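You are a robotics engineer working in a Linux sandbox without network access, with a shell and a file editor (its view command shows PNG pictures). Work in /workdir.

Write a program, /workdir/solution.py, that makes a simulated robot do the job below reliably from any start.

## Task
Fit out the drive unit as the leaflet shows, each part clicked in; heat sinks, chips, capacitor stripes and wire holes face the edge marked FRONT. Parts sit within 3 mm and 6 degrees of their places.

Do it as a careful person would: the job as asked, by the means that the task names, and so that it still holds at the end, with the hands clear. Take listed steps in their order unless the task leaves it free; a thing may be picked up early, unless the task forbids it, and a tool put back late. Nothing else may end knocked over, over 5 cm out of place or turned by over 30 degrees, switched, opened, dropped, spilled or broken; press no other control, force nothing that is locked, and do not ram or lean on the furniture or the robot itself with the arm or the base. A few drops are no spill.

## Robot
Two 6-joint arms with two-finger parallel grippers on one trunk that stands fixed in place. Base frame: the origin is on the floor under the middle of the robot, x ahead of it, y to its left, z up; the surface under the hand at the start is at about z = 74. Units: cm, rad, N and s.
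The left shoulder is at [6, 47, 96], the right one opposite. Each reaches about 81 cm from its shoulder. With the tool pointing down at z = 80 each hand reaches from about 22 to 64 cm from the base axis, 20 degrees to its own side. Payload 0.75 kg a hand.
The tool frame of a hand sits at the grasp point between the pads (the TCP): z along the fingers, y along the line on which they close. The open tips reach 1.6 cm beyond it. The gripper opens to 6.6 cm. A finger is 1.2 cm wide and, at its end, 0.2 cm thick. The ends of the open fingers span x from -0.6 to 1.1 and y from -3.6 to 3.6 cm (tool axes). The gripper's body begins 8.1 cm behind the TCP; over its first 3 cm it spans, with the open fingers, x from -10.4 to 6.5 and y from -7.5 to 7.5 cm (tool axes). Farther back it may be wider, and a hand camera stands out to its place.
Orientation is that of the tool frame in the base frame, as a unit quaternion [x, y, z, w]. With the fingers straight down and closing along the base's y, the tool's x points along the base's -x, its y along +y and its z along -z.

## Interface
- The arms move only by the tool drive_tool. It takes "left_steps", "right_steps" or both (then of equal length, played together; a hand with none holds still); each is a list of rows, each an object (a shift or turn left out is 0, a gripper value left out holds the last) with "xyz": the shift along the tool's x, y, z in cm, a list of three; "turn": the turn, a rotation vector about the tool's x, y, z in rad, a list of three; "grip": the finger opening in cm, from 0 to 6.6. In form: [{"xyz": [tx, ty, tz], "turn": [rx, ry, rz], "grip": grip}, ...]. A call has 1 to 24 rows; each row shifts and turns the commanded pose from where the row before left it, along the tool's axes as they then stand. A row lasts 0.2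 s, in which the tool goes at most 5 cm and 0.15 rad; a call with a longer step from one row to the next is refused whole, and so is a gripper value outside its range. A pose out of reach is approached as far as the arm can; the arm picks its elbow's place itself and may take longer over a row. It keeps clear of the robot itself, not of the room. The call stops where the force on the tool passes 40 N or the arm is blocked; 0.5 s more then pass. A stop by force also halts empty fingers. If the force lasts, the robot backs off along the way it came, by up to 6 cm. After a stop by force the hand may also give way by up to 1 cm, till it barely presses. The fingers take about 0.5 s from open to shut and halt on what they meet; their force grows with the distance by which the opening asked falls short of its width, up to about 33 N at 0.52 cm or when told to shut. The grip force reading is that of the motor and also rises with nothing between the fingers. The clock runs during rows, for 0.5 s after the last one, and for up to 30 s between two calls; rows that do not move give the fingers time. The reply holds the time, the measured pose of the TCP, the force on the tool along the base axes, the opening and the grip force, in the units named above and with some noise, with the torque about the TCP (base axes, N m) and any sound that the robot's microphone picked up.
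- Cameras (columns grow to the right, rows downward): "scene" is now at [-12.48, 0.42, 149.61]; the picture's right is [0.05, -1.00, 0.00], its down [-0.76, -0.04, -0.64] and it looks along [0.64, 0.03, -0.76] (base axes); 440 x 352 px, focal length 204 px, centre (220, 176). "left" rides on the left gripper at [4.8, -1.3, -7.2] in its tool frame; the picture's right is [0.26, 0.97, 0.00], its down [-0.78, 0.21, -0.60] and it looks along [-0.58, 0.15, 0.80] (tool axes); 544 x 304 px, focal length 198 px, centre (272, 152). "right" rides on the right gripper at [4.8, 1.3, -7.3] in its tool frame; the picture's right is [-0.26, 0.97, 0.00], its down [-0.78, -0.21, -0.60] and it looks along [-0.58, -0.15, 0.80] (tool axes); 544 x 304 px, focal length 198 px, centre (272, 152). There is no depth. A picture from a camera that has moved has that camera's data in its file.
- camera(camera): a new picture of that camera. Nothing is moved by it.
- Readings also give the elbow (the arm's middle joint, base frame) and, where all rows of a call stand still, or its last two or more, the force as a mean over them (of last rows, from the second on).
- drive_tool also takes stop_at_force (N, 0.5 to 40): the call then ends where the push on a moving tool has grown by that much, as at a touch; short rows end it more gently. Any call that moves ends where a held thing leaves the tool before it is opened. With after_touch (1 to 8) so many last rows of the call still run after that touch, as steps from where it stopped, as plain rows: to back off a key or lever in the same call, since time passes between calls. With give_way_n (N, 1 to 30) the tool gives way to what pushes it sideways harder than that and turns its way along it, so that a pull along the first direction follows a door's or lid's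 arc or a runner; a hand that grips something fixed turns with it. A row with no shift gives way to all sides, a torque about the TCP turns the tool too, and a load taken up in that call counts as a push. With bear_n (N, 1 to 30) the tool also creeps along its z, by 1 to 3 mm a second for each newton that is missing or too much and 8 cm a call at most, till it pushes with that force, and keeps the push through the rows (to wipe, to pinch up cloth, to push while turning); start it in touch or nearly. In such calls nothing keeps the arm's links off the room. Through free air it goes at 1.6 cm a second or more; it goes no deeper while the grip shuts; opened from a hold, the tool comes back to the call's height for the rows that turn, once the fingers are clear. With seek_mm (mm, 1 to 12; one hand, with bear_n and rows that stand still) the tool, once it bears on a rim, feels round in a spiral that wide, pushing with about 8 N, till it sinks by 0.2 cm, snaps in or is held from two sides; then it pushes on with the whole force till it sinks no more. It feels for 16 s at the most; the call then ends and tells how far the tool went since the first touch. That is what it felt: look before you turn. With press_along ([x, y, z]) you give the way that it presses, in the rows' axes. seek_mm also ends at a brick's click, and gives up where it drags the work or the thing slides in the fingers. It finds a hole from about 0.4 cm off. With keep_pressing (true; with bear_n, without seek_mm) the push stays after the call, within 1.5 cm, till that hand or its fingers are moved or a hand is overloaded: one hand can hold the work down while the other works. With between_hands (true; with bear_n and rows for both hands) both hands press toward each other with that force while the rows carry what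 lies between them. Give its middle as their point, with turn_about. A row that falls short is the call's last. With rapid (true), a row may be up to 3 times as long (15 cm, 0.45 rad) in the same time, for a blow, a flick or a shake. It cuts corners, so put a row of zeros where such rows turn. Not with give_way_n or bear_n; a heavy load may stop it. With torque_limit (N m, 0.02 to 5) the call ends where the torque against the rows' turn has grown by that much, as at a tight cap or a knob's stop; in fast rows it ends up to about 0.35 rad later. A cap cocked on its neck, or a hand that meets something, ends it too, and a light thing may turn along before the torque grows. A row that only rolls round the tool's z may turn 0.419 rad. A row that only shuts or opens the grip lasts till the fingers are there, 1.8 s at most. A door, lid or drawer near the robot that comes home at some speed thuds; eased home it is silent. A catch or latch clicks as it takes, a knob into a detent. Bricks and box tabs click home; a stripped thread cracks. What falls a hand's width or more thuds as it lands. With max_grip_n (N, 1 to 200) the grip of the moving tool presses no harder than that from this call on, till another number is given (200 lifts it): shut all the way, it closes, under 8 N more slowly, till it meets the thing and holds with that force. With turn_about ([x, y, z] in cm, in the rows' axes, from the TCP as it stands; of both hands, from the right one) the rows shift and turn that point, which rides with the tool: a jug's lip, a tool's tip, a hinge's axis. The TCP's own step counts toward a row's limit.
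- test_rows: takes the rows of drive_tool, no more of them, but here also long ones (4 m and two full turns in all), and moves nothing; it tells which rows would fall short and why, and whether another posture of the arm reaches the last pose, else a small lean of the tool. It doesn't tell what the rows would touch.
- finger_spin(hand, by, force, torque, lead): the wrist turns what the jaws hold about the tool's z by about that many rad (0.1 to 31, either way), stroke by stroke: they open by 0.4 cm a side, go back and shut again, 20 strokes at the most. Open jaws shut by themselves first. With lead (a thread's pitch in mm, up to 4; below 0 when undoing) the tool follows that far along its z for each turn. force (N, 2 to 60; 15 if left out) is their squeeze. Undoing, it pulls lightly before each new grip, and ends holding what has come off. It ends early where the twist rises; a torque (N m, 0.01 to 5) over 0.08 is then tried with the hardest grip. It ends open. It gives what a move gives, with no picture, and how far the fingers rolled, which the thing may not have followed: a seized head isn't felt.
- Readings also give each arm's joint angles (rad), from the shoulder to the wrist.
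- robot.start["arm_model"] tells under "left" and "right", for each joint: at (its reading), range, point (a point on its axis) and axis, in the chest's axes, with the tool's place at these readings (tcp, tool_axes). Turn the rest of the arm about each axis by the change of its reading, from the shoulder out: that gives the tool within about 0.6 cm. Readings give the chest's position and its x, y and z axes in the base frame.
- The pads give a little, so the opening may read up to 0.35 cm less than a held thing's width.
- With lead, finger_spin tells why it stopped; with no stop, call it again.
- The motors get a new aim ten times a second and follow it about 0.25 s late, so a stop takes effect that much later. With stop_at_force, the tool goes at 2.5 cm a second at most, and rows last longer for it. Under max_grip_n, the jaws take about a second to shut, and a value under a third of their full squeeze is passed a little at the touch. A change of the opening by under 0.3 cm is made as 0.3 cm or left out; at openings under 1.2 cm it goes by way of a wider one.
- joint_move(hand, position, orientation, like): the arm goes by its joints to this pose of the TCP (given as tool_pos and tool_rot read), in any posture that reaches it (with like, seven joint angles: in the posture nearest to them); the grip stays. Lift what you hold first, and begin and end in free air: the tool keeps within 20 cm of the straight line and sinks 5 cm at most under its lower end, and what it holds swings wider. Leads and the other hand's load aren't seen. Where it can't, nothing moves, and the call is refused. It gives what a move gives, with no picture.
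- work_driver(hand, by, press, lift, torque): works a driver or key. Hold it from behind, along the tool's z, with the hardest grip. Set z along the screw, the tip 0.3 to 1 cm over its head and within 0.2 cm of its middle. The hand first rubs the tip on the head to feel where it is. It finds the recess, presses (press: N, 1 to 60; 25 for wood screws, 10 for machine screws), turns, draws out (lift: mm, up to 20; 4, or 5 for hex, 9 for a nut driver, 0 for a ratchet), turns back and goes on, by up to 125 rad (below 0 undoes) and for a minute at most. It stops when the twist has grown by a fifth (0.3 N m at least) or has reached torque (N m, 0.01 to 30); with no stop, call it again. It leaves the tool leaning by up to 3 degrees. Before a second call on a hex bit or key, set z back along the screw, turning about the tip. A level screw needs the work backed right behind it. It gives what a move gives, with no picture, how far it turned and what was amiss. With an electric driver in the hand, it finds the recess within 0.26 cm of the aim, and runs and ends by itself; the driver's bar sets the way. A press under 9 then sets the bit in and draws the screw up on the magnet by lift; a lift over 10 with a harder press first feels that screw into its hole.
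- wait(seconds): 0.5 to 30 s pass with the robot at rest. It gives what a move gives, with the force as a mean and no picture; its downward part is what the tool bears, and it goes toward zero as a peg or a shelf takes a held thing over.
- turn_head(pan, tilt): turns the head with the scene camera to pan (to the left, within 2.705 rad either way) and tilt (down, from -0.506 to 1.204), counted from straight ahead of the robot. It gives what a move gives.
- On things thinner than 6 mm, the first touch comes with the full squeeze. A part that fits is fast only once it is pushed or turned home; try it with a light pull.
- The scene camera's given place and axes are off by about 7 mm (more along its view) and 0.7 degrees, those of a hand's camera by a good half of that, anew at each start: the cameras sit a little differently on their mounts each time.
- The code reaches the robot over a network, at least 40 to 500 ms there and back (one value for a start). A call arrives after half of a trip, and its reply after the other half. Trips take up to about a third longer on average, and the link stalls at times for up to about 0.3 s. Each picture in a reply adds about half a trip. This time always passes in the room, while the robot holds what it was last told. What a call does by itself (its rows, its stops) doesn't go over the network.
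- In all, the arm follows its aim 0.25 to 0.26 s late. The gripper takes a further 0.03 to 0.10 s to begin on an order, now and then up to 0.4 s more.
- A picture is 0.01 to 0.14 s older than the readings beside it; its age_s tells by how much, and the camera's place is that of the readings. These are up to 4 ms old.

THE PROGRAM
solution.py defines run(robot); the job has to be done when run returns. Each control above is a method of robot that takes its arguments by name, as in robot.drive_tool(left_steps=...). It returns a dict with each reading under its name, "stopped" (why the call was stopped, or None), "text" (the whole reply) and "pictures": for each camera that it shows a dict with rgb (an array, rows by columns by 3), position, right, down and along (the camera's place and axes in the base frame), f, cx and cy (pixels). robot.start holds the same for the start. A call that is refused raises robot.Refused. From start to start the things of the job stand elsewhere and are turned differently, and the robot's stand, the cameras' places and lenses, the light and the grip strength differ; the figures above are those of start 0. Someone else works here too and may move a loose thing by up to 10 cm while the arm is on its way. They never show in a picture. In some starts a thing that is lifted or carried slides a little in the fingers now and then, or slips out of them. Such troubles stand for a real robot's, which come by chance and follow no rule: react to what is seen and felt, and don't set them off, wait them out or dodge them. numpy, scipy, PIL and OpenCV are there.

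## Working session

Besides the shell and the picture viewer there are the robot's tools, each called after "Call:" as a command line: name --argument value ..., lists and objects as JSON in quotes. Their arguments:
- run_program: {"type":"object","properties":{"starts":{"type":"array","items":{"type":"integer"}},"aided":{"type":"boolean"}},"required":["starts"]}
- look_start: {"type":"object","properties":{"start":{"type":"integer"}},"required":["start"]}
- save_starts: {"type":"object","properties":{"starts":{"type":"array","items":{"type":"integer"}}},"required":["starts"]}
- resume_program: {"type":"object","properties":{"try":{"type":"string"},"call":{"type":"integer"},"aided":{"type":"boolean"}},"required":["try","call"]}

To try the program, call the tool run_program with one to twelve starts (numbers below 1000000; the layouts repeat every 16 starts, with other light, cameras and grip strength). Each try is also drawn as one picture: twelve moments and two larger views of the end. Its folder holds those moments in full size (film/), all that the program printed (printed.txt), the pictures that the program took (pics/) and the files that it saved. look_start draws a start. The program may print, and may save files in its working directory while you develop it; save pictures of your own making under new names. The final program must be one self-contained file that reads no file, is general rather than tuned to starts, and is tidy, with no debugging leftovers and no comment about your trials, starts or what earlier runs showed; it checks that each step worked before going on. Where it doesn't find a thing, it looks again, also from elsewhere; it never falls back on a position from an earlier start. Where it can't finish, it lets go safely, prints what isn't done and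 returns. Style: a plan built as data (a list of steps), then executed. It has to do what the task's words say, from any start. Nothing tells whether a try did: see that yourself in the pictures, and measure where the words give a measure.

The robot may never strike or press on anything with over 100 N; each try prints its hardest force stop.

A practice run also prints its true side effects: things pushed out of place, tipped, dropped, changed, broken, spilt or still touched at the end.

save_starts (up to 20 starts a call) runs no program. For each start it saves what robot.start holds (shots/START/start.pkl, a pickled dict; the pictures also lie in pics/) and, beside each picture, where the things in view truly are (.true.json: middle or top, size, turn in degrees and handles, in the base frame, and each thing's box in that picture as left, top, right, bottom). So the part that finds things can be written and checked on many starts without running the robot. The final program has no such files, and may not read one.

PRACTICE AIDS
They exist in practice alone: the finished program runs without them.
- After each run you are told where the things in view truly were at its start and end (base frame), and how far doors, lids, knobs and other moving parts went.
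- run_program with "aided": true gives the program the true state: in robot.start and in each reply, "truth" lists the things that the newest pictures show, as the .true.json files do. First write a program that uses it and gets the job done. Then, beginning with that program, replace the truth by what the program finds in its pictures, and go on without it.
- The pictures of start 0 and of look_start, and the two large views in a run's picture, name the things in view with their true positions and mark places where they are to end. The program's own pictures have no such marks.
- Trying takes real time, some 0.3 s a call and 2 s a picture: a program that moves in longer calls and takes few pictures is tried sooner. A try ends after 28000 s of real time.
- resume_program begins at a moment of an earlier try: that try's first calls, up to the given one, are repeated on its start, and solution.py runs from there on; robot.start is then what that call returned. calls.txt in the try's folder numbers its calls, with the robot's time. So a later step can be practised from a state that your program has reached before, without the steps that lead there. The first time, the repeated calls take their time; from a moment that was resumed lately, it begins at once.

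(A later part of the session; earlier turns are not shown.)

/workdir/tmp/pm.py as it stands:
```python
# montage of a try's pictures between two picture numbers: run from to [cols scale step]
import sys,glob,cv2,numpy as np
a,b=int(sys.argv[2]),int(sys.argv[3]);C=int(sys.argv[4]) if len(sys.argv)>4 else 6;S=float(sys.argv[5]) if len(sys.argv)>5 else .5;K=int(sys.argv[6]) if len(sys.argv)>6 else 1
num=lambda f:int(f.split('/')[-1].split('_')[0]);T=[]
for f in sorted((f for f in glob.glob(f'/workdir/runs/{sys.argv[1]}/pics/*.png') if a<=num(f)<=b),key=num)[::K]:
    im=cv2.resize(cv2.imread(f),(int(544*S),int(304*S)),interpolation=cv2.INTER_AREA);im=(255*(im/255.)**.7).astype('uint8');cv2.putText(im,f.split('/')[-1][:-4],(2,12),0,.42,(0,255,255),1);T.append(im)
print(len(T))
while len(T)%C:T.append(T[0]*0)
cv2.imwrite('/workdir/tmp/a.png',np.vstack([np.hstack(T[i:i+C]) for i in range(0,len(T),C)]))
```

Call:
run_program --starts '[172,173,174,175,176,177,178,179,180,181,182,183]' --aided false

```text
start 172: the program ran to its end; ended at 1290 s after 775 calls; force stops 0; side effects: none; picture: runs/036_start172/film.png
truly, at the start (base frame, cm): drive unit middle [44.1, -5.0, 76.0], turned -90.0 degrees; power card middle [52.5, 32.0, 77.0], turned -90.0 degrees; power card middle [52.5, 25.0, 77.0], turned -90.0 degrees; power card middle [52.5, 18.0, 77.0], turned -90.0 degrees; control card middle [47.0, 22.0, 77.0], turned -90.0 degrees; relay middle [46.8, 39.1, 75.4], turned -159.0 degrees; relay middle [30.9, 26.2, 75.8], turned 123.0 degrees; relay middle [57.8, -1.2, 75.8], turned 21.0 degrees; capacitor middle [34.8, -25.4, 76.0], turned 11.0 degrees; capacitor middle [43.6, -35.6, 76.0], turned -5.0 degrees; choke middle [63.3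, -28.0, 75.2], turned 24.0 degrees; choke middle [56.6, -35.6, 75.2], turned -25.0 degrees; blue fuse middle [64.8, 41.5, 74.4], turned -19.0 degrees; red fuse middle [60.1, 33.0, 74.4], turned 24.0 degrees; yellow fuse middle [29.8, 8.4, 74.4], turned 159.0 degrees; three-way terminal block middle [62.7, -36.3, 75.3], turned 101.0 degrees
truly, at the end (base frame, cm): drive unit middle [44.0, -5.0, 76.0], turned -90.0 degrees; power card middle [50.5, -1.6, 79.2], turned -90.0 degrees; power card middle [50.5, -8.1, 79.2], turned -89.0 degrees; power card middle [50.5, 5.1, 79.2], turned -90.0 degrees; control card middle [50.9, -15.0, 79.2], turned -91.0 degrees; capacitor middle [46.3, -15.3, 78.7], turned -90.0 degrees; choke middle [41.5, -15.3, 77.9], turned 1.0 degrees; choke middle [41.4, -9.5, 77.9], turned 0.0 degrees; blue fuse middle [41.3, 6.0, 78.3], turned 89.0 degrees; yellow fuse middle [41.3, -3.6, 78.3], turned -89.0 degrees; three-way terminal block middle [36.6, 5.8, 78.0], turned -90.0 degrees; five-way terminal block middle [36.6, -1.0, 78.0], turned -90.0 degrees; four-way terminal block middle [36.6, -14.0, 78.0], turned -90.0 degrees
the power card may have slid
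the control card may have slid
the 5-way terminal block may have slid
the 2-way terminal block may have slid
All parts are clicked in.

start 173: the program ran to its end; ended at 1234 s after 862 calls; force stops 0; side effects: none; picture: runs/036_start173/film.png
truly, at the start (base frame, cm): drive unit middle [50.9, -1.0, 76.0], turned -88.0 degrees; power card middle [57.5, 37.0, 77.0], turned -90.0 degrees; power card middle [57.5, 30.0, 77.0], turned -90.0 degrees; power card middle [57.5, 23.0, 77.0], turned -90.0 degrees; control card middle [52.0, 27.0, 77.0], turned -90.0 degrees; relay middle [64.5, 39.3, 75.8], turned -55.0 degrees; relay middle [45.0, 15.4, 75.4], turned 149.0 degrees; relay middle [35.9, 12.4, 75.8], turned -170.0 degrees; capacitor middle [51.7, -19.5, 76.0], turned 113.0 degrees; capacitor middle [56.3, -29.2, 76.0], turned -40.0 degrees; choke middle [38.6, -19.2, 75.2], turned 109.0 degrees; choke middle [47.2, -26.3, 75.2], turned -67.0 degrees; blue fuse middle [32.2, 44.3, 74.4], turned 154.0 degrees; red fuse middle [34.9, 30.0, 74.4], turned -175.0 degrees; yellow fuse middle [30.5, 22.9, 74.4], turned 41.0 degrees; three-way terminal block middle [63.3, -37.6, 75.3], turned -97.0 degrees
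truly, at the end (base frame, cm): drive unit middle [50.9, -1.0, 76.0], turned -88.0 degrees; power card middle [57.5, -4.0, 79.3], turned -88.0 degrees; power card middle [57.3, 2.7, 79.2], turned -87.0 degrees; power card middle [57.0, 9.3, 79.3], turned -87.0 degrees; control card middle [58.2, -10.8, 79.3], turned -88.0 degrees; relay middle [52.6, 5.3, 78.4], turned -88.0 degrees; relay middle [52.8, 0.5, 78.4], turned -89.0 degrees; relay middle [52.4, 10.1, 78.4], turned 92.0 degrees; capacitor middle [53.5, -11.2, 78.7], turned -87.0 degrees; capacitor middle [53.3, -5.4, 78.7], turned -88.0 degrees; choke middle [48.7, -11.4, 77.9], turned 92.0 degrees; choke middle [48.5, -5.6, 77.9], turned 93.0 degrees; blue fuse middle [47.7, 9.9, 78.3], turned 91.0 degrees; red fuse middle [47.9, 5.1, 78.3], turned 91.0 degrees; yellow fuse middle [48.2, 0.3, 78.3], turned 91.0 degrees; three-way terminal block middle [43.1, 9.5, 78.0], turned -89.0 degrees
All parts are clicked in.

start 174: the program ran to its end; ended at 1820 s after 1042 calls; force stops 0; side effects: none; picture: runs/036_start174/film.png
truly, at the start (base frame, cm): drive unit middle [49.7, -3.5, 76.0], turned -85.0 degrees; power card middle [57.5, 32.0, 77.0], turned -90.0 degrees; power card middle [57.5, 25.0, 77.0], turned -90.0 degrees; power card middle [57.5, 18.0, 77.0], turned -90.0 degrees; control card middle [52.0, 22.0, 77.0], turned -90.0 degrees; relay middle [34.2, 40.0, 75.8], turned 95.0 degrees; relay middle [68.1, 25.2, 75.8], turned -105.0 degrees; relay middle [36.3, 21.6, 75.8], turned -141.0 degrees; capacitor middle [46.0, -23.9, 76.0], turned 159.0 degrees; capacitor middle [58.8, -28.9, 76.0], turned -45.0 degrees; choke middle [65.3, -16.0, 75.2],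 turned 138.0 degrees; choke middle [42.0, -36.3, 75.2], turned -21.0 degrees; blue fuse middle [42.9, 42.6, 74.4], turned -117.0 degrees; red fuse middle [66.0, 31.8, 74.4], turned -6.0 degrees; yellow fuse middle [49.1, 34.7, 75.7], turned 4.0 degrees; three-way terminal block middle [53.9, -39.2, 75.3], turned 24.0 degrees
truly, at the end (base frame, cm): drive unit middle [49.6, -3.5, 76.0], turned -84.0 degrees; power card middle [55.8, 0.5, 79.2], turned -84.0 degrees; power card middle [55.2, 7.1, 79.3], turned -84.0 degrees; power card middle [56.4, -6.0, 79.2], turned -85.0 degrees; control card middle [57.4, -12.9, 79.2], turned -85.0 degrees; relay middle [50.6, 7.7, 78.4], turned -85.0 degrees; relay middle [51.0, 2.9, 78.5], turned -85.0 degrees; relay middle [51.5, -1.9, 78.4], turned -84.0 degrees; capacitor middle [52.3, -7.7, 78.7], turned -84.0 degrees; capacitor middle [52.8, -13.5, 78.7], turned -84.0 degrees; choke middle [48.0, -14.0, 77.9], turned 96.0 degrees; choke middle [47.5, -8.2, 77.9], turned -84.0 degrees; blue fuse middle [45.9, 7.2, 78.3], turned 95.0 degrees; red fuse middle [46.4, 2.4, 78.3], turned 95.0 degrees; yellow fuse middle [46.8, -2.3, 78.3], turned 94.0 degrees; three-way terminal block middle [41.2, 6.6, 78.0], turned -85.0 degrees
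the power card is not where it was
the power card is not where it was
no relay is in sight
the capacitor did not click in
the blue fuse may have slid
the red fuse is not where it was
the red fuse is not where it was
the red fuse is not where it was
All parts are clicked in.

start 175: the program ran to its end; ended at 1352 s after 815 calls; force stops 0; side effects: none; picture: runs/036_start175/film.png
truly, at the start (base frame, cm): drive unit middle [39.0, -5.0, 76.0], turned -90.0 degrees; power card middle [47.5, 32.0, 77.0], turned -90.0 degrees; power card middle [47.5, 25.0, 77.0], turned -90.0 degrees; power card middle [47.5, 18.0, 77.0], turned -90.0 degrees; control card middle [42.0, 22.0, 77.0], turned -90.0 degrees; relay middle [53.9, 11.1, 75.8], turned -36.0 degrees; relay middle [45.4, 45.5, 75.8], turned -34.0 degrees; relay middle [27.5, 12.3, 75.8], turned -136.0 degrees; capacitor middle [53.8, -21.7, 76.0], turned 103.0 degrees; capacitor middle [29.7, -34.7, 76.0], turned -83.0 degrees; choke middle [41.2, -49.5, 75.2], turned -139.0 degrees; choke middle [55.9, -30.9, 75.2], turned -18.0 degrees; blue fuse middle [55.0, 6.0, 74.4], turned 94.0 degrees; red fuse middle [47.2, 38.2, 74.7], turned 71.0 degrees; yellow fuse middle [25.7, 0.6, 74.4], turned -142.0 degrees; five-way terminal block middle [56.1, -13.8, 75.3], turned -62.0 degrees
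truly, at the end (base frame, cm): drive unit middle [39.0, -5.0, 76.0], turned -90.0 degrees; power card middle [45.5, -1.6, 79.2], turned -89.0 degrees; power card middle [45.5, 5.0, 79.2], turned -90.0 degrees; power card middle [45.5, -8.2, 79.2], turned -89.0 degrees; control card middle [45.9, -15.2, 79.3], turned -91.0 degrees; relay middle [41.0, -3.6, 78.4], turned -90.0 degrees; relay middle [41.0, 6.0, 78.4], turned 91.0 degrees; relay middle [41.0, 1.2, 78.4], turned 91.0 degrees; capacitor middle [41.2, -9.5, 78.7], turned -90.0 degrees; capacitor middle [41.2, -15.3, 78.7], turned -89.0 degrees; choke middle [36.4, -15.3, 77.9], turned 90.0 degrees; choke middle [36.4, -9.5, 77.9], turned -90.0 degrees; blue fuse middle [36.3, 6.0, 78.3], turned 90.0 degrees; red fuse middle [36.3, 1.2, 78.3], turned -90.0 degrees; yellow fuse middle [36.3, -3.6, 78.3], turned -89.0 degrees; three-way terminal block middle [31.6, 5.8, 78.0], turned -90.0 degrees
the power card may have slid
the capacitor did not click in
the 2-way terminal block may have slid
All parts are clicked in.

start 176: the program ran to its end; ended at 1916 s after 1069 calls; force stops 0; side effects: none; picture: runs/036_start176/film.png
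truly, at the start (base frame, cm): drive unit middle [45.5, -5.2, 76.0], turned 83.0 degrees; power card middle [47.5, 32.0, 77.0], turned -90.0 degrees; power card middle [47.5, 25.0, 77.0], turned -90.0 degrees; power card middle [47.5, 18.0, 77.0], turned -90.0 degrees; control card middle [42.0, 22.0, 77.0], turned -90.0 degrees; relay middle [60.1, 22.6, 75.8], turned -44.0 degrees; relay middle [46.0, 44.2, 75.8], turned 81.0 degrees; capacitor middle [43.1, -25.4, 76.0], turned 152.0 degrees; capacitor middle [31.8, -43.5, 76.0], turned 93.0 degrees; choke middle [39.8, -44.5, 75.2], turned 73.0 degrees; choke middle [47.1, -43.6, 75.2], turned 61.0 degrees; blue fuse middle [24.3, 34.8, 74.4], turned -80.0 degrees; red fuse middle [38.7, 35.4, 75.7], turned 0.0 degrees; yellow fuse middle [60.5, 38.0, 74.4], turned -38.0 degrees; three-way terminal block middle [30.9, -14.5, 75.3], turned -171.0 degrees; five-way terminal block middle [61.1, -36.0, 75.3], turned 155.0 degrees
truly, at the end (base frame, cm): drive unit middle [45.6, -5.2, 76.0], turned 83.0 degrees; power card middle [38.7, -7.8, 79.3], turned 84.0 degrees; power card middle [38.0, -14.4, 79.2], turned 84.0 degrees; power card middle [39.5, -1.3, 79.2], turned 83.0 degrees; control card middle [39.9, 5.6, 79.3], turned 83.0 degrees; relay middle [42.9, -11.2, 78.4], turned -96.0 degrees; relay middle [42.3, -15.9, 78.4], turned 84.0 degrees; capacitor middle [43.9, -0.5, 78.7], turned 84.0 degrees; capacitor middle [44.5, 5.3, 78.7], turned 81.0 degrees; choke middle [49.3, 4.7, 77.9], turned -95.0 degrees; blue fuse middle [47.0, -16.5, 78.3], turned 84.0 degrees; red fuse middle [47.5, -11.7, 78.3], turned 83.0 degrees; five-way terminal block middle [52.4, -10.0, 78.0], turned 83.0 degrees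; two-way terminal block middle [53.2, -3.6, 78.0], turned 82.0 degrees; four-way terminal block middle [53.9, 2.9, 78.0], turned 83.0 degrees
the capacitor may have slid
the fingers missed the choke
the choke is not where it was
All parts are clicked in.

start 177: the program ran to its end; ended at 1312 s after 786 calls; force stops 0; side effects: none; picture: runs/036_start177/film.png
truly, at the start (base frame, cm): drive unit middle [43.0, -2.7, 76.0], turned 3.0 degrees; power card middle [47.5, 32.0, 77.0], turned -90.0 degrees; power card middle [47.5, 25.0, 77.0], turned -90.0 degrees; power card middle [47.5, 18.0, 77.0], turned -90.0 degrees; control card middle [42.0, 22.0, 77.0], turned -90.0 degrees; relay middle [57.1, 20.9, 75.8], turned 76.0 degrees; relay middle [24.1, -2.4, 75.8], turned -76.0 degrees; relay middle [60.4, 16.2, 75.8], turned -83.0 degrees; capacitor middle [54.9, -20.5, 76.0], turned -159.0 degrees; capacitor middle [54.9, -30.5, 76.0], turned 100.0 degrees; choke middle [27.9, -17.0, 75.2], turned 44.0 degrees; choke middle [27.6, -33.1, 75.2], turned 169.0 degrees; blue fuse middle [53.2, 15.5, 74.4], turned 99.0 degrees; red fuse middle [24.0, 42.8, 74.4], turned -87.0 degrees; yellow fuse middle [40.5, 12.5, 74.5], turned 2.0 degrees; three-way terminal block middle [32.7, -32.1, 75.3], turned -137.0 degrees
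truly, at the end (base frame, cm): drive unit middle [43.0, -2.7, 76.0], turned 3.0 degrees; power card middle [32.6, 3.3, 79.2], turned 3.0 degrees; power card middle [39.2, 3.6, 79.2], turned 3.0 degrees; power card middle [45.8, 4.0, 79.2], turned 2.0 degrees; relay middle [31.9, -1.3, 78.4], turned 3.0 degrees; relay middle [36.7, -1.0, 78.5], turned 3.0 degrees; relay middle [41.5, -0.8, 78.4], turned -177.0 degrees; capacitor middle [53.1, 0.0, 78.7], turned 1.0 degrees; capacitor middle [47.3, -0.3, 78.7], turned 3.0 degrees; choke middle [53.4, -4.8, 77.9], turned 94.0 degrees; choke middle [47.6, -5.1, 77.9], turned 3.0 degrees; blue fuse middle [32.1, -6.0, 78.3], turned 3.0 degrees; red fuse middle [36.9, -5.7, 78.3], turned 3.0 degrees; yellow fuse middle [41.7, -5.4, 78.3], turned -177.0 degrees; three-way terminal block middle [32.5, -10.6, 78.0], turned 4.0 degrees; five-way terminal block middle [39.3, -10.3, 78.0], turned 3.0 degrees
the power card may have slid
the power card may have slid
the fingers missed the blue fuse
the blue fuse is not where it was
the red fuse may have slid
All parts are clicked in.

start 178: the program ran to its end; ended at 1407 s after 923 calls; force stops 0; side effects: none; picture: runs/036_start178/film.png
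truly, at the start (base frame, cm): drive unit middle [49.0, -5.0, 76.0], turned -90.0 degrees; power card middle [57.5, 32.0, 77.0], turned -90.0 degrees; power card middle [57.5, 25.0, 77.0], turned -90.0 degrees; power card middle [57.5, 18.0, 77.0], turned -90.0 degrees; control card middle [52.0, 22.0, 77.0], turned -90.0 degrees; relay middle [71.4, 17.4, 75.8], turned 91.0 degrees; relay middle [76.5, 28.6, 75.8], turned -70.0 degrees; relay middle [35.8, 14.5, 74.9], turned -175.0 degrees; capacitor middle [59.3, -22.5, 76.0], turned -161.0 degrees; capacitor middle [49.0, -23.9, 76.0], turned -56.0 degrees; choke middle [48.0, -38.2, 75.2], turned -149.0 degrees; choke middle [58.4, -36.5, 75.2], turned -146.0 degrees; blue fuse middle [31.8, 30.7, 74.4], turned 59.0 degrees; red fuse middle [29.7, 3.4, 74.4], turned 102.0 degrees; yellow fuse middle [48.3, 43.0, 74.4], turned -34.0 degrees; three-way terminal block middle [64.0, -19.4, 75.3], turned -162.0 degrees
truly, at the end (base frame, cm): drive unit middle [48.9, -4.9, 76.0], turned -89.0 degrees; power card middle [55.4, -1.5, 79.2], turned -89.0 degrees; power card middle [55.3, 5.1, 79.2], turned -89.0 degrees; power card middle [55.5, -8.1, 79.3], turned -90.0 degrees; control card middle [55.9, -15.0, 79.2], turned -90.0 degrees; relay middle [50.9, 1.3, 78.5], turned 89.0 degrees; relay middle [51.0, -3.5, 78.5], turned -90.0 degrees; relay middle [50.8, 6.1, 78.4], turned 90.0 degrees; capacitor middle [51.2, -15.2, 78.7], turned -89.0 degrees; capacitor middle [51.2, -9.4, 78.7], turned -89.0 degrees; choke middle [46.4, -9.5, 77.9], turned 90.0 degrees; choke middle [46.4, -15.3, 77.9], turned 90.0 degrees; blue fuse middle [46.1, 6.0, 78.3], turned 90.0 degrees; red fuse middle [46.2, 1.2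, 78.3], turned 90.0 degrees; yellow fuse middle [46.2, -3.5, 78.3], turned 89.0 degrees; three-way terminal block middle [41.4, 5.8, 78.0], turned -90.0 degrees
the relay did not click in
the relay did not click in
the relay did not click in
the relay did not click in
All parts are clicked in.

start 179: the program ran to its end; ended at 1684 s after 900 calls; force stops 0; side effects: none; picture: runs/036_start179/film.png
truly, at the start (base frame, cm): drive unit middle [48.0, 2.0, 76.0], turned -4.0 degrees; power card middle [57.5, 32.0, 77.0], turned -90.0 degrees; power card middle [57.5, 25.0, 77.0], turned -90.0 degrees; power card middle [57.5, 18.0, 77.0], turned -90.0 degrees; control card middle [52.0, 22.0, 77.0], turned -90.0 degrees; relay middle [67.4, 38.8, 75.8], turned -154.0 degrees; relay middle [55.6, 38.8, 74.9], turned 141.0 degrees; relay middle [48.8, -12.2, 75.8], turned 28.0 degrees; capacitor middle [48.5, -21.7, 76.0], turned -79.0 degrees; capacitor middle [64.8, -28.2, 76.0], turned -121.0 degrees; choke middle [38.2, -33.0, 75.2], turned -49.0 degrees; choke middle [48.5, -35.3, 75.2], turned 28.0 degrees; blue fuse middle [32.0, 21.7, 74.4], turned 124.0 degrees; red fuse middle [62.4, 20.5, 74.4], turned -142.0 degrees; yellow fuse middle [74.9, 31.4, 74.4], turned -31.0 degrees; three-way terminal block middle [54.0, -18.1, 75.3], turned 42.0 degrees
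truly, at the end (base frame, cm): drive unit middle [46.3, 0.1, 76.0], turned -5.0 degrees; power card middle [36.9, 7.4, 79.3], turned -5.0 degrees; power card middle [43.5, 6.9, 79.2], turned -5.0 degrees; power card middle [50.1, 6.3, 79.2], turned -5.0 degrees; relay middle [40.3, 2.6, 78.4], turned 175.0 degrees; relay middle [45.1, 2.2, 78.4], turned 175.0 degrees; relay middle [35.5, 3.1, 78.4], turned 174.0 degrees; capacitor middle [51.0, 1.9, 78.7], turned -5.0 degrees; capacitor middle [56.8, 1.4, 78.7], turned -7.0 degrees; choke middle [50.6, -2.9, 77.9], turned 86.0 degrees; choke middle [56.4, -3.3, 77.9], turned -95.0 degrees; blue fuse middle [35.2, -1.6, 78.3], turned -6.0 degrees; red fuse middle [39.9, -2.0, 78.3], turned -5.0 degrees; yellow fuse middle [44.7, -2.4, 78.3], turned -5.0 degrees; three-way terminal block middle [34.9, -6.3, 78.0], turned -6.0 degrees; five-way terminal block middle [41.7, -6.9, 78.0], turned -5.0 degrees
the power card may have slid
the relay may have slid
the right arm fell short
the 4-way terminal block may have slid
All parts are clicked in.

start 180: the program ran to its end; ended at 1232 s after 852 calls; force stops 0; side effects: none; picture: runs/036_start180/film.png
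truly, at the start (base frame, cm): drive unit middle [47.6, -7.6, 76.0], turned -87.0 degrees; power card middle [57.5, 32.0, 77.0], turned -90.0 degrees; power card middle [57.5, 25.0, 77.0], turned -90.0 degrees; power card middle [57.5, 18.0, 77.0], turned -90.0 degrees; control card middle [52.0, 22.0, 77.0], turned -90.0 degrees; relay middle [33.4, 18.2, 75.8], turned 2.0 degrees; relay middle [45.9, 44.1, 75.8], turned 42.0 degrees; relay middle [65.0, 22.3, 75.8], turned -167.0 degrees; capacitor middle [51.8, -30.8, 76.0], turned 36.0 degrees; capacitor middle [57.2, -27.1, 76.0], turned -85.0 degrees; choke middle [62.2, -12.8, 75.2], turned -85.0 degrees; choke middle [61.9, -44.2, 75.2], turned 144.0 degrees; blue fuse middle [32.2, -1.6, 74.4], turned 109.0 degrees; red fuse middle [54.7, 11.7, 74.7], turned 65.0 degrees; three-way terminal block middle [71.6, -27.9, 75.3], turned -156.0 degrees; five-way terminal block middle [40.6, -34.4, 75.3], turned -46.0 degrees
truly, at the end (base frame, cm): drive unit middle [47.6, -7.7, 76.0], turned -87.0 degrees; power card middle [54.0, -4.0, 79.3], turned -87.0 degrees; power card middle [54.3, -10.6, 79.2], turned -88.0 degrees; power card middle [53.7, 2.6, 79.2], turned -87.0 degrees; control card middle [54.9, -17.4, 79.2], turned -88.0 degrees; relay middle [49.4, -1.4, 78.4], turned 93.0 degrees; relay middle [49.6, -6.2, 78.4], turned -87.0 degrees; capacitor middle [50.0, -12.1, 78.7], turned -87.0 degrees; capacitor middle [50.3, -17.8, 78.7], turned -88.0 degrees; choke middle [45.5, -18.1, 77.9], turned -177.0 degrees; choke middle [45.2, -12.3, 77.9], turned 2.0 degrees; red fuse middle [44.7, -1.6, 78.3], turned -88.0 degrees; yellow fuse middle [44.9, -6.4, 78.3], turned -87.0 degrees; three-way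 terminal block middle [39.8, 2.8, 78.0], turned -88.0 degrees; five-way terminal block middle [40.1, -4.0, 78.0], turned -87.0 degrees; four-way terminal block middle [40.6, -17.0, 78.0], turned -88.0 degrees
the control card did not click in
the relay may have slid
the choke may have slid
the 3-way terminal block may have slid
All parts are clicked in.

start 181: the program ran to its end; ended at 2038 s after 1046 calls; force stops 0; side effects: none; picture: runs/036_start181/film.png
truly, at the start (base frame, cm): drive unit middle [45.3, -4.8, 76.0], turned -90.0 degrees; power card middle [52.5, 32.0, 77.0], turned -90.0 degrees; power card middle [52.5, 25.0, 77.0], turned -90.0 degrees; power card middle [52.5, 18.0, 77.0], turned -90.0 degrees; control card middle [47.0, 22.0, 77.0], turned -90.0 degrees; relay middle [60.1, 12.5, 75.8], turned 99.0 degrees; relay middle [60.9, -8.3, 75.8], turned 100.0 degrees; relay middle [37.8, 11.4, 75.4], turned 1.0 degrees; capacitor middle [49.3, -25.3, 76.0], turned -153.0 degrees; capacitor middle [44.7, -44.5, 76.0], turned -95.0 degrees; choke middle [27.2, -6.1, 75.2], turned -158.0 degrees; choke middle [41.7, -27.4, 75.2], turned 94.0 degrees; blue fuse middle [58.8, 22.5, 74.4], turned -7.0 degrees; red fuse middle [49.1, 44.2, 74.4], turned -48.0 degrees; yellow fuse middle [66.4, 26.5, 74.4], turned -20.0 degrees; three-way terminal block middle [53.3, -32.9, 75.3], turned 142.0 degrees
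truly, at the end (base frame, cm): drive unit middle [45.3, -4.8, 76.0], turned -90.0 degrees; power card middle [51.8, -1.4, 79.2], turned -90.0 degrees; power card middle [51.8, 5.2, 79.2], turned -90.0 degrees; power card middle [51.7, -8.0, 79.2], turned -91.0 degrees; control card middle [52.0, -14.9, 79.2], turned -91.0 degrees; relay middle [47.3, 6.2, 78.4], turned 89.0 degrees; relay middle [47.3, -3.4, 78.5], turned -91.0 degrees; relay middle [47.3, 1.4, 78.5], turned 88.0 degrees; capacitor middle [47.4, -9.3, 78.7], turned -91.0 degrees; capacitor middle [47.4, -15.1, 78.7], turned -89.0 degrees; choke middle [42.6, -15.0, 77.9], turned 179.0 degrees; choke middle [42.6, -9.2, 77.9], turned 0.0 degrees; blue fuse middle [42.6, 6.2, 78.3], turned -90.0 degrees; yellow fuse middle [42.6, -3.3, 78.3], turned 91.0 degrees; three-way terminal block middle [37.9, 6.1, 78.0], turned -90.0 degrees; five-way terminal block middle [37.9, -0.7, 78.0], turned -91.0 degrees
the relay did not click in
the fingers missed the red fuse
the red fuse is not where it was
All parts are clicked in.

start 182: the program ran to its end; ended at 679 s after 369 calls; force stops 0; side effects: none; picture: runs/036_start182/film.png
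truly, at the start (base frame, cm): drive unit middle [50.8, -2.8, 76.0], turned -165.0 degrees; power card middle [57.5, 32.0, 77.0], turned -90.0 degrees; power card middle [57.5, 25.0, 77.0], turned -90.0 degrees; power card middle [57.5, 18.0, 77.0], turned -90.0 degrees; control card middle [52.0, 22.0, 77.0], turned -90.0 degrees; relay middle [36.3, 33.9, 75.8], turned -149.0 degrees; relay middle [62.0, 33.9, 75.8], turned -131.0 degrees; relay middle [51.3, 38.9, 74.9], turned -107.0 degrees; capacitor middle [56.2, -30.4, 76.0], turned -76.0 degrees; capacitor middle [48.0, -38.3, 76.0], turned -96.0 degrees; choke middle [38.1, -21.2, 75.2], turned 52.0 degrees; choke middle [71.7, -31.2, 75.2], turned -82.0 degrees; blue fuse middle [29.0, 19.6, 74.4], turned -156.0 degrees; red fuse middle [71.4, 25.2, 74.4], turned 84.0 degrees; yellow fuse middle [66.3, 16.1, 74.4], turned -75.0 degrees; three-way terminal block middle [40.0, -27.6, 75.3], turned -131.0 degrees
truly, at the end (base frame, cm): drive unit middle [47.5, -3.7, 76.0], turned -166.0 degrees; power card middle [58.7, -7.7, 79.3], turned -165.0 degrees; power card middle [52.3, -9.2, 79.2], turned -166.0 degrees; power card middle [45.9, -10.8, 79.2], turned -166.0 degrees; control card middle [34.5, 14.2, 74.3], turned -90.0 degrees; relay middle [36.3, 33.9, 75.8], turned -149.0 degrees; relay middle [62.0, 33.9, 75.8], turned -131.0 degrees; relay middle [51.3, 38.9, 74.9], turned -107.0 degrees; capacitor middle [56.2, -30.4, 76.0], turned -76.0 degrees; capacitor middle [48.0, -38.3, 76.0], turned -96.0 degrees; choke middle [38.1, -21.2, 75.2], turned 52.0 degrees; choke middle [71.7, -31.2, 75.2], turned -82.0 degrees; blue fuse middle [29.0, 19.6, 74.4], turned -156.0 degrees; red fuse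 middle [71.4, 25.2, 74.4], turned 84.0 degrees; yellow fuse middle [66.3, 16.1, 74.4], turned -75.0 degrees; three-way terminal block middle [40.0, -27.6, 75.3], turned -131.0 degrees
the control card is not where it was
the control card is not where it was
the control card is not where it was
the control card is not where it was
the control card is not where it was
the control card is not where it was
the control card is not where it was
the fingers missed the control card
the control card is not where it was
the control card is not where it was
the control card is not where it was
the control card is not where it was
the control card is not where it was
the control card is not where it was
the control card is not where it was
the control card is not where it was
Not clicked in: control card, relay, relay, relay, capacitor, capacitor, choke, choke, blue fuse, red fuse, yellow fuse, 3-way terminal block, 5-way terminal block, 2-way terminal block, 4-way terminal block

start 183: the program ran to its end; ended at 1218 s after 713 calls; force stops 0; side effects: none; picture: runs/036_start183/film.png
truly, at the start (base frame, cm): drive unit middle [29.7, -4.5, 76.0], turned -89.0 degrees; power card middle [42.5, 32.0, 77.0], turned -90.0 degrees; power card middle [42.5, 25.0, 77.0], turned -90.0 degrees; power card middle [42.5, 18.0, 77.0], turned -90.0 degrees; control card middle [37.0, 22.0, 77.0], turned -90.0 degrees; relay middle [57.8, 29.5, 75.8], turned 146.0 degrees; relay middle [51.9, 13.2, 75.8], turned -78.0 degrees; relay middle [34.2, 39.0, 74.9], turned 112.0 degrees; capacitor middle [37.3, -22.8, 76.0], turned 173.0 degrees; capacitor middle [40.2, -34.0, 76.0], turned 142.0 degrees; choke middle [46.1, -30.4, 75.2], turned 112.0 degrees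; choke middle [46.5, -4.6, 75.2], turned 63.0 degrees; blue fuse middle [36.4, 45.4, 74.4], turned 102.0 degrees; red fuse middle [50.0, 25.3, 74.4], turned -114.0 degrees; yellow fuse middle [28.2, 12.9, 74.8], turned -83.0 degrees; three-way terminal block middle [43.0, -23.5, 75.3], turned 179.0 degrees
truly, at the end (base frame, cm): drive unit middle [29.8, -4.5, 76.0], turned -89.0 degrees; power card middle [36.3, -7.5, 79.3], turned -89.0 degrees; power card middle [36.2, -1.0, 79.2], turned -89.0 degrees; power card middle [36.1, 5.6, 79.2], turned -89.0 degrees; control card middle [36.7, -14.5, 79.2], turned -89.0 degrees; relay middle [31.6, 6.5, 78.4], turned 90.0 degrees; relay middle [31.6, 1.8, 78.4], turned 92.0 degrees; relay middle [31.7, -3.0, 78.4], turned -88.0 degrees; capacitor middle [32.1, -14.7, 78.7], turned -89.0 degrees; capacitor middle [32.0, -8.9, 78.7], turned -90.0 degrees; choke middle [27.2, -9.0, 77.9], turned 91.0 degrees; choke middle [27.3, -14.8, 77.9], turned 1.0 degrees; blue fuse middle [26.9, 6.5, 78.3], turned 91.0 degrees; red fuse middle [26.9, 1.7, 78.3], turned 91.0 degrees; yellow fuse middle [27.0, -3.1, 78.3], turned -89.0 degrees; three-way terminal block middle [22.2, 6.2, 78.0], turned -89.0 degrees
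All parts are clicked in.
```

View /workdir/runs/036_start182/film.png

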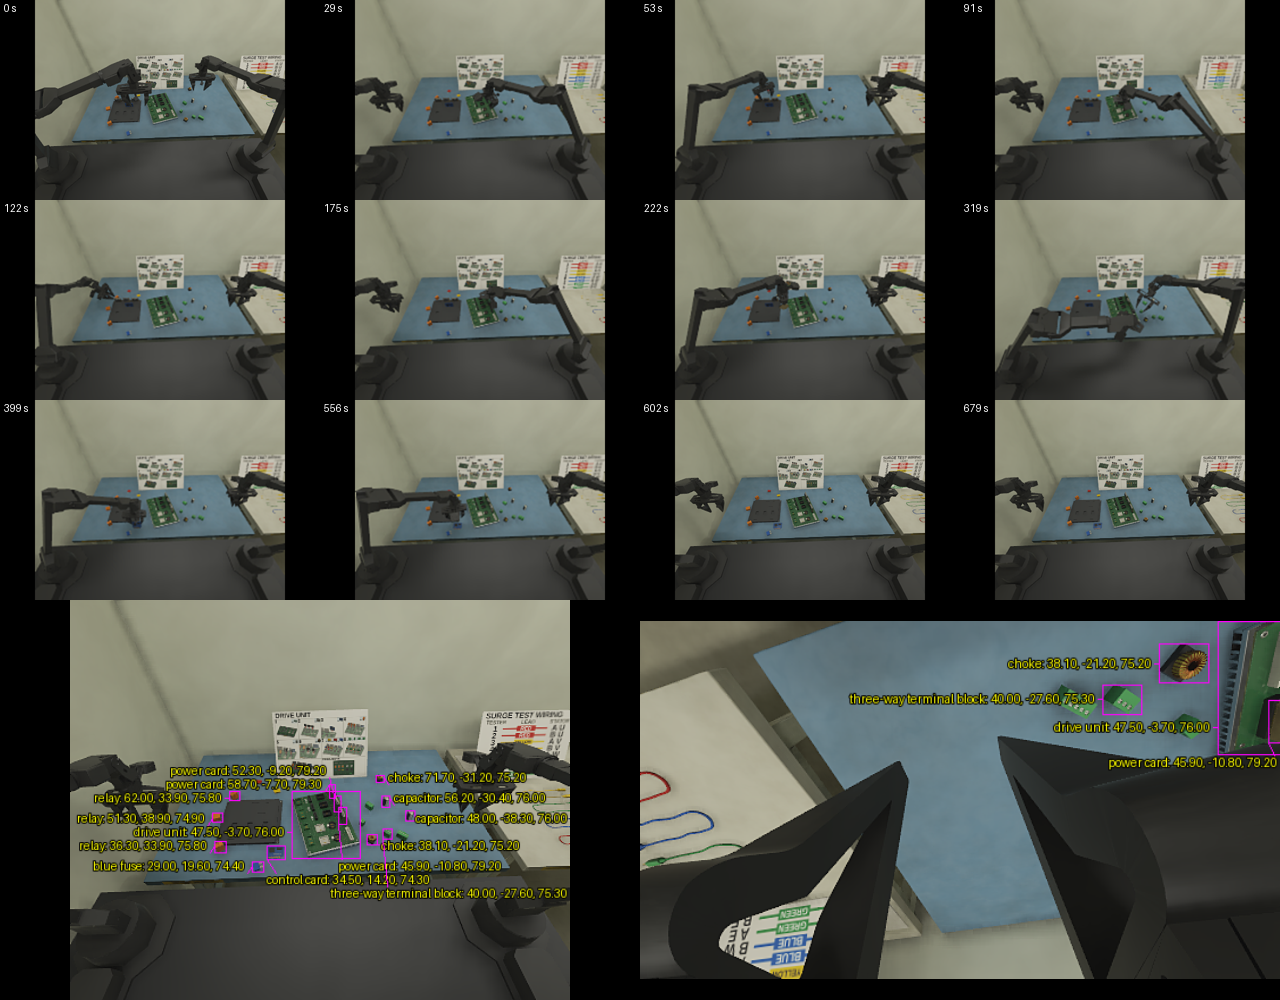

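```bash
cd /workdir; ls runs/036_start182; ls runs/036_start182/pics | grep png | tr '\n' ' '; head -3 runs/036_start182/calls.txt | cut -c1-200
```

```text
calls.txt
film
film.png
pics
printed.txt
solution.py
000_left.png 000_right.png 000_scene.png 004_scene.png 005_left.png 007_left.png 010_left.png 012_left.png 015_scene.png 016_right.png 018_right.png 021_right.png 023_right.png 026_scene.png 028_left.png 030_left.png 033_left.png 035_left.png 038_left.png 040_left.png 043_left.png 045_right.png 048_right.png 050_right.png 052_right.png 055_right.png 057_right.png 063_right.png 078_right.png 083_left.png 093_left.png 097_left.png 100_right.png 102_right.png 110_right.png 114_right.png 116_right.png 141_left.png 150_left.png 154_left.png 156_right.png 158_right.png 166_right.png 170_right.png 172_right.png 195_left.png 207_left.png 210_left.png 213_right.png 215_right.png 222_right.png 226_right.png 229_right.png 251_left.png 259_left.png 261_left.png 273_right.png 278_left.png 281_left.png 283_left.png 285_left.png 289_left.png 291_left.png 293_left.png 296_left.png 298_left.png 301_left.png 304_left.png 306_left.png 308_left.png 311_left.png 313_left.png 316_left.png 319_left.png 321_left.png 323_left.png 326_left.png 328_left.png 330_left.png 333_left.png 335_left.png 344_left.png 348_left.png 350_left.png 352_left.png 354_scene.png 356_left.png 358_left.png 360_left.png 363_left.png 365_left.png 367_left.png 370_left.png 373_left.png 375_scene.png 377_left.png 379_left.png 382_left.png 384_left.png 386_scene.png 388_left.png 390_left.png 393_left.png 395_left.png 397_left.png 400_left.png 402_left.png 405_left.png 408_left.png 410_left.png 412_left.png 1 3.0 s drive_tool
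2 5.2 s drive_tool
3 5.3 s camera
```

```bash
cd /workdir && python3 tmp/pm.py 036_start182 250 300 3 0.9; sed -n 215,262p runs/036_start182/calls.txt | tr '\n' ';'
```

```text
13
215 378.4 s camera;216 380.6 s drive_tool;217 382.4 s drive_tool;218 383.1 s drive_tool;219 383.9 s drive_tool;220 385.4 s drive_tool;221 386.8 s drive_tool;222 388.8 s drive_tool;223 388.9 s camera;224 396.1 s drive_tool;225 396.1 s camera;226 399.0 s drive_tool;227 400.0 s drive_tool;228 401.0 s drive_tool;229 401.9 s drive_tool;230 402.9 s drive_tool;231 404.1 s drive_tool;232 404.9 s drive_tool;233 406.9 s drive_tool;234 411.7 s drive_tool;235 415.5 s drive_tool;236 415.6 s camera;237 421.4 s drive_tool;238 426.8 s drive_tool;239 427.5 s drive_tool;240 427.6 s camera;241 430.5 s drive_tool;242 431.9 s drive_tool;243 432.0 s camera;244 436.4 s drive_tool;245 436.4 s camera;246 442.7 s drive_tool;247 442.8 s camera;248 444.8 s drive_tool;249 446.4 s drive_tool;250 446.4 s camera;251 450.9 s drive_tool;252 450.9 s camera;253 457.2 s drive_tool;254 457.3 s camera;255 459.3 s drive_tool;256 460.7 s drive_tool;257 460.7 s camera;258 465.1 s drive_tool;259 465.2 s camera;260 471.5 s drive_tool;261 471.6 s camera;262 473.5 s drive_tool;
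```

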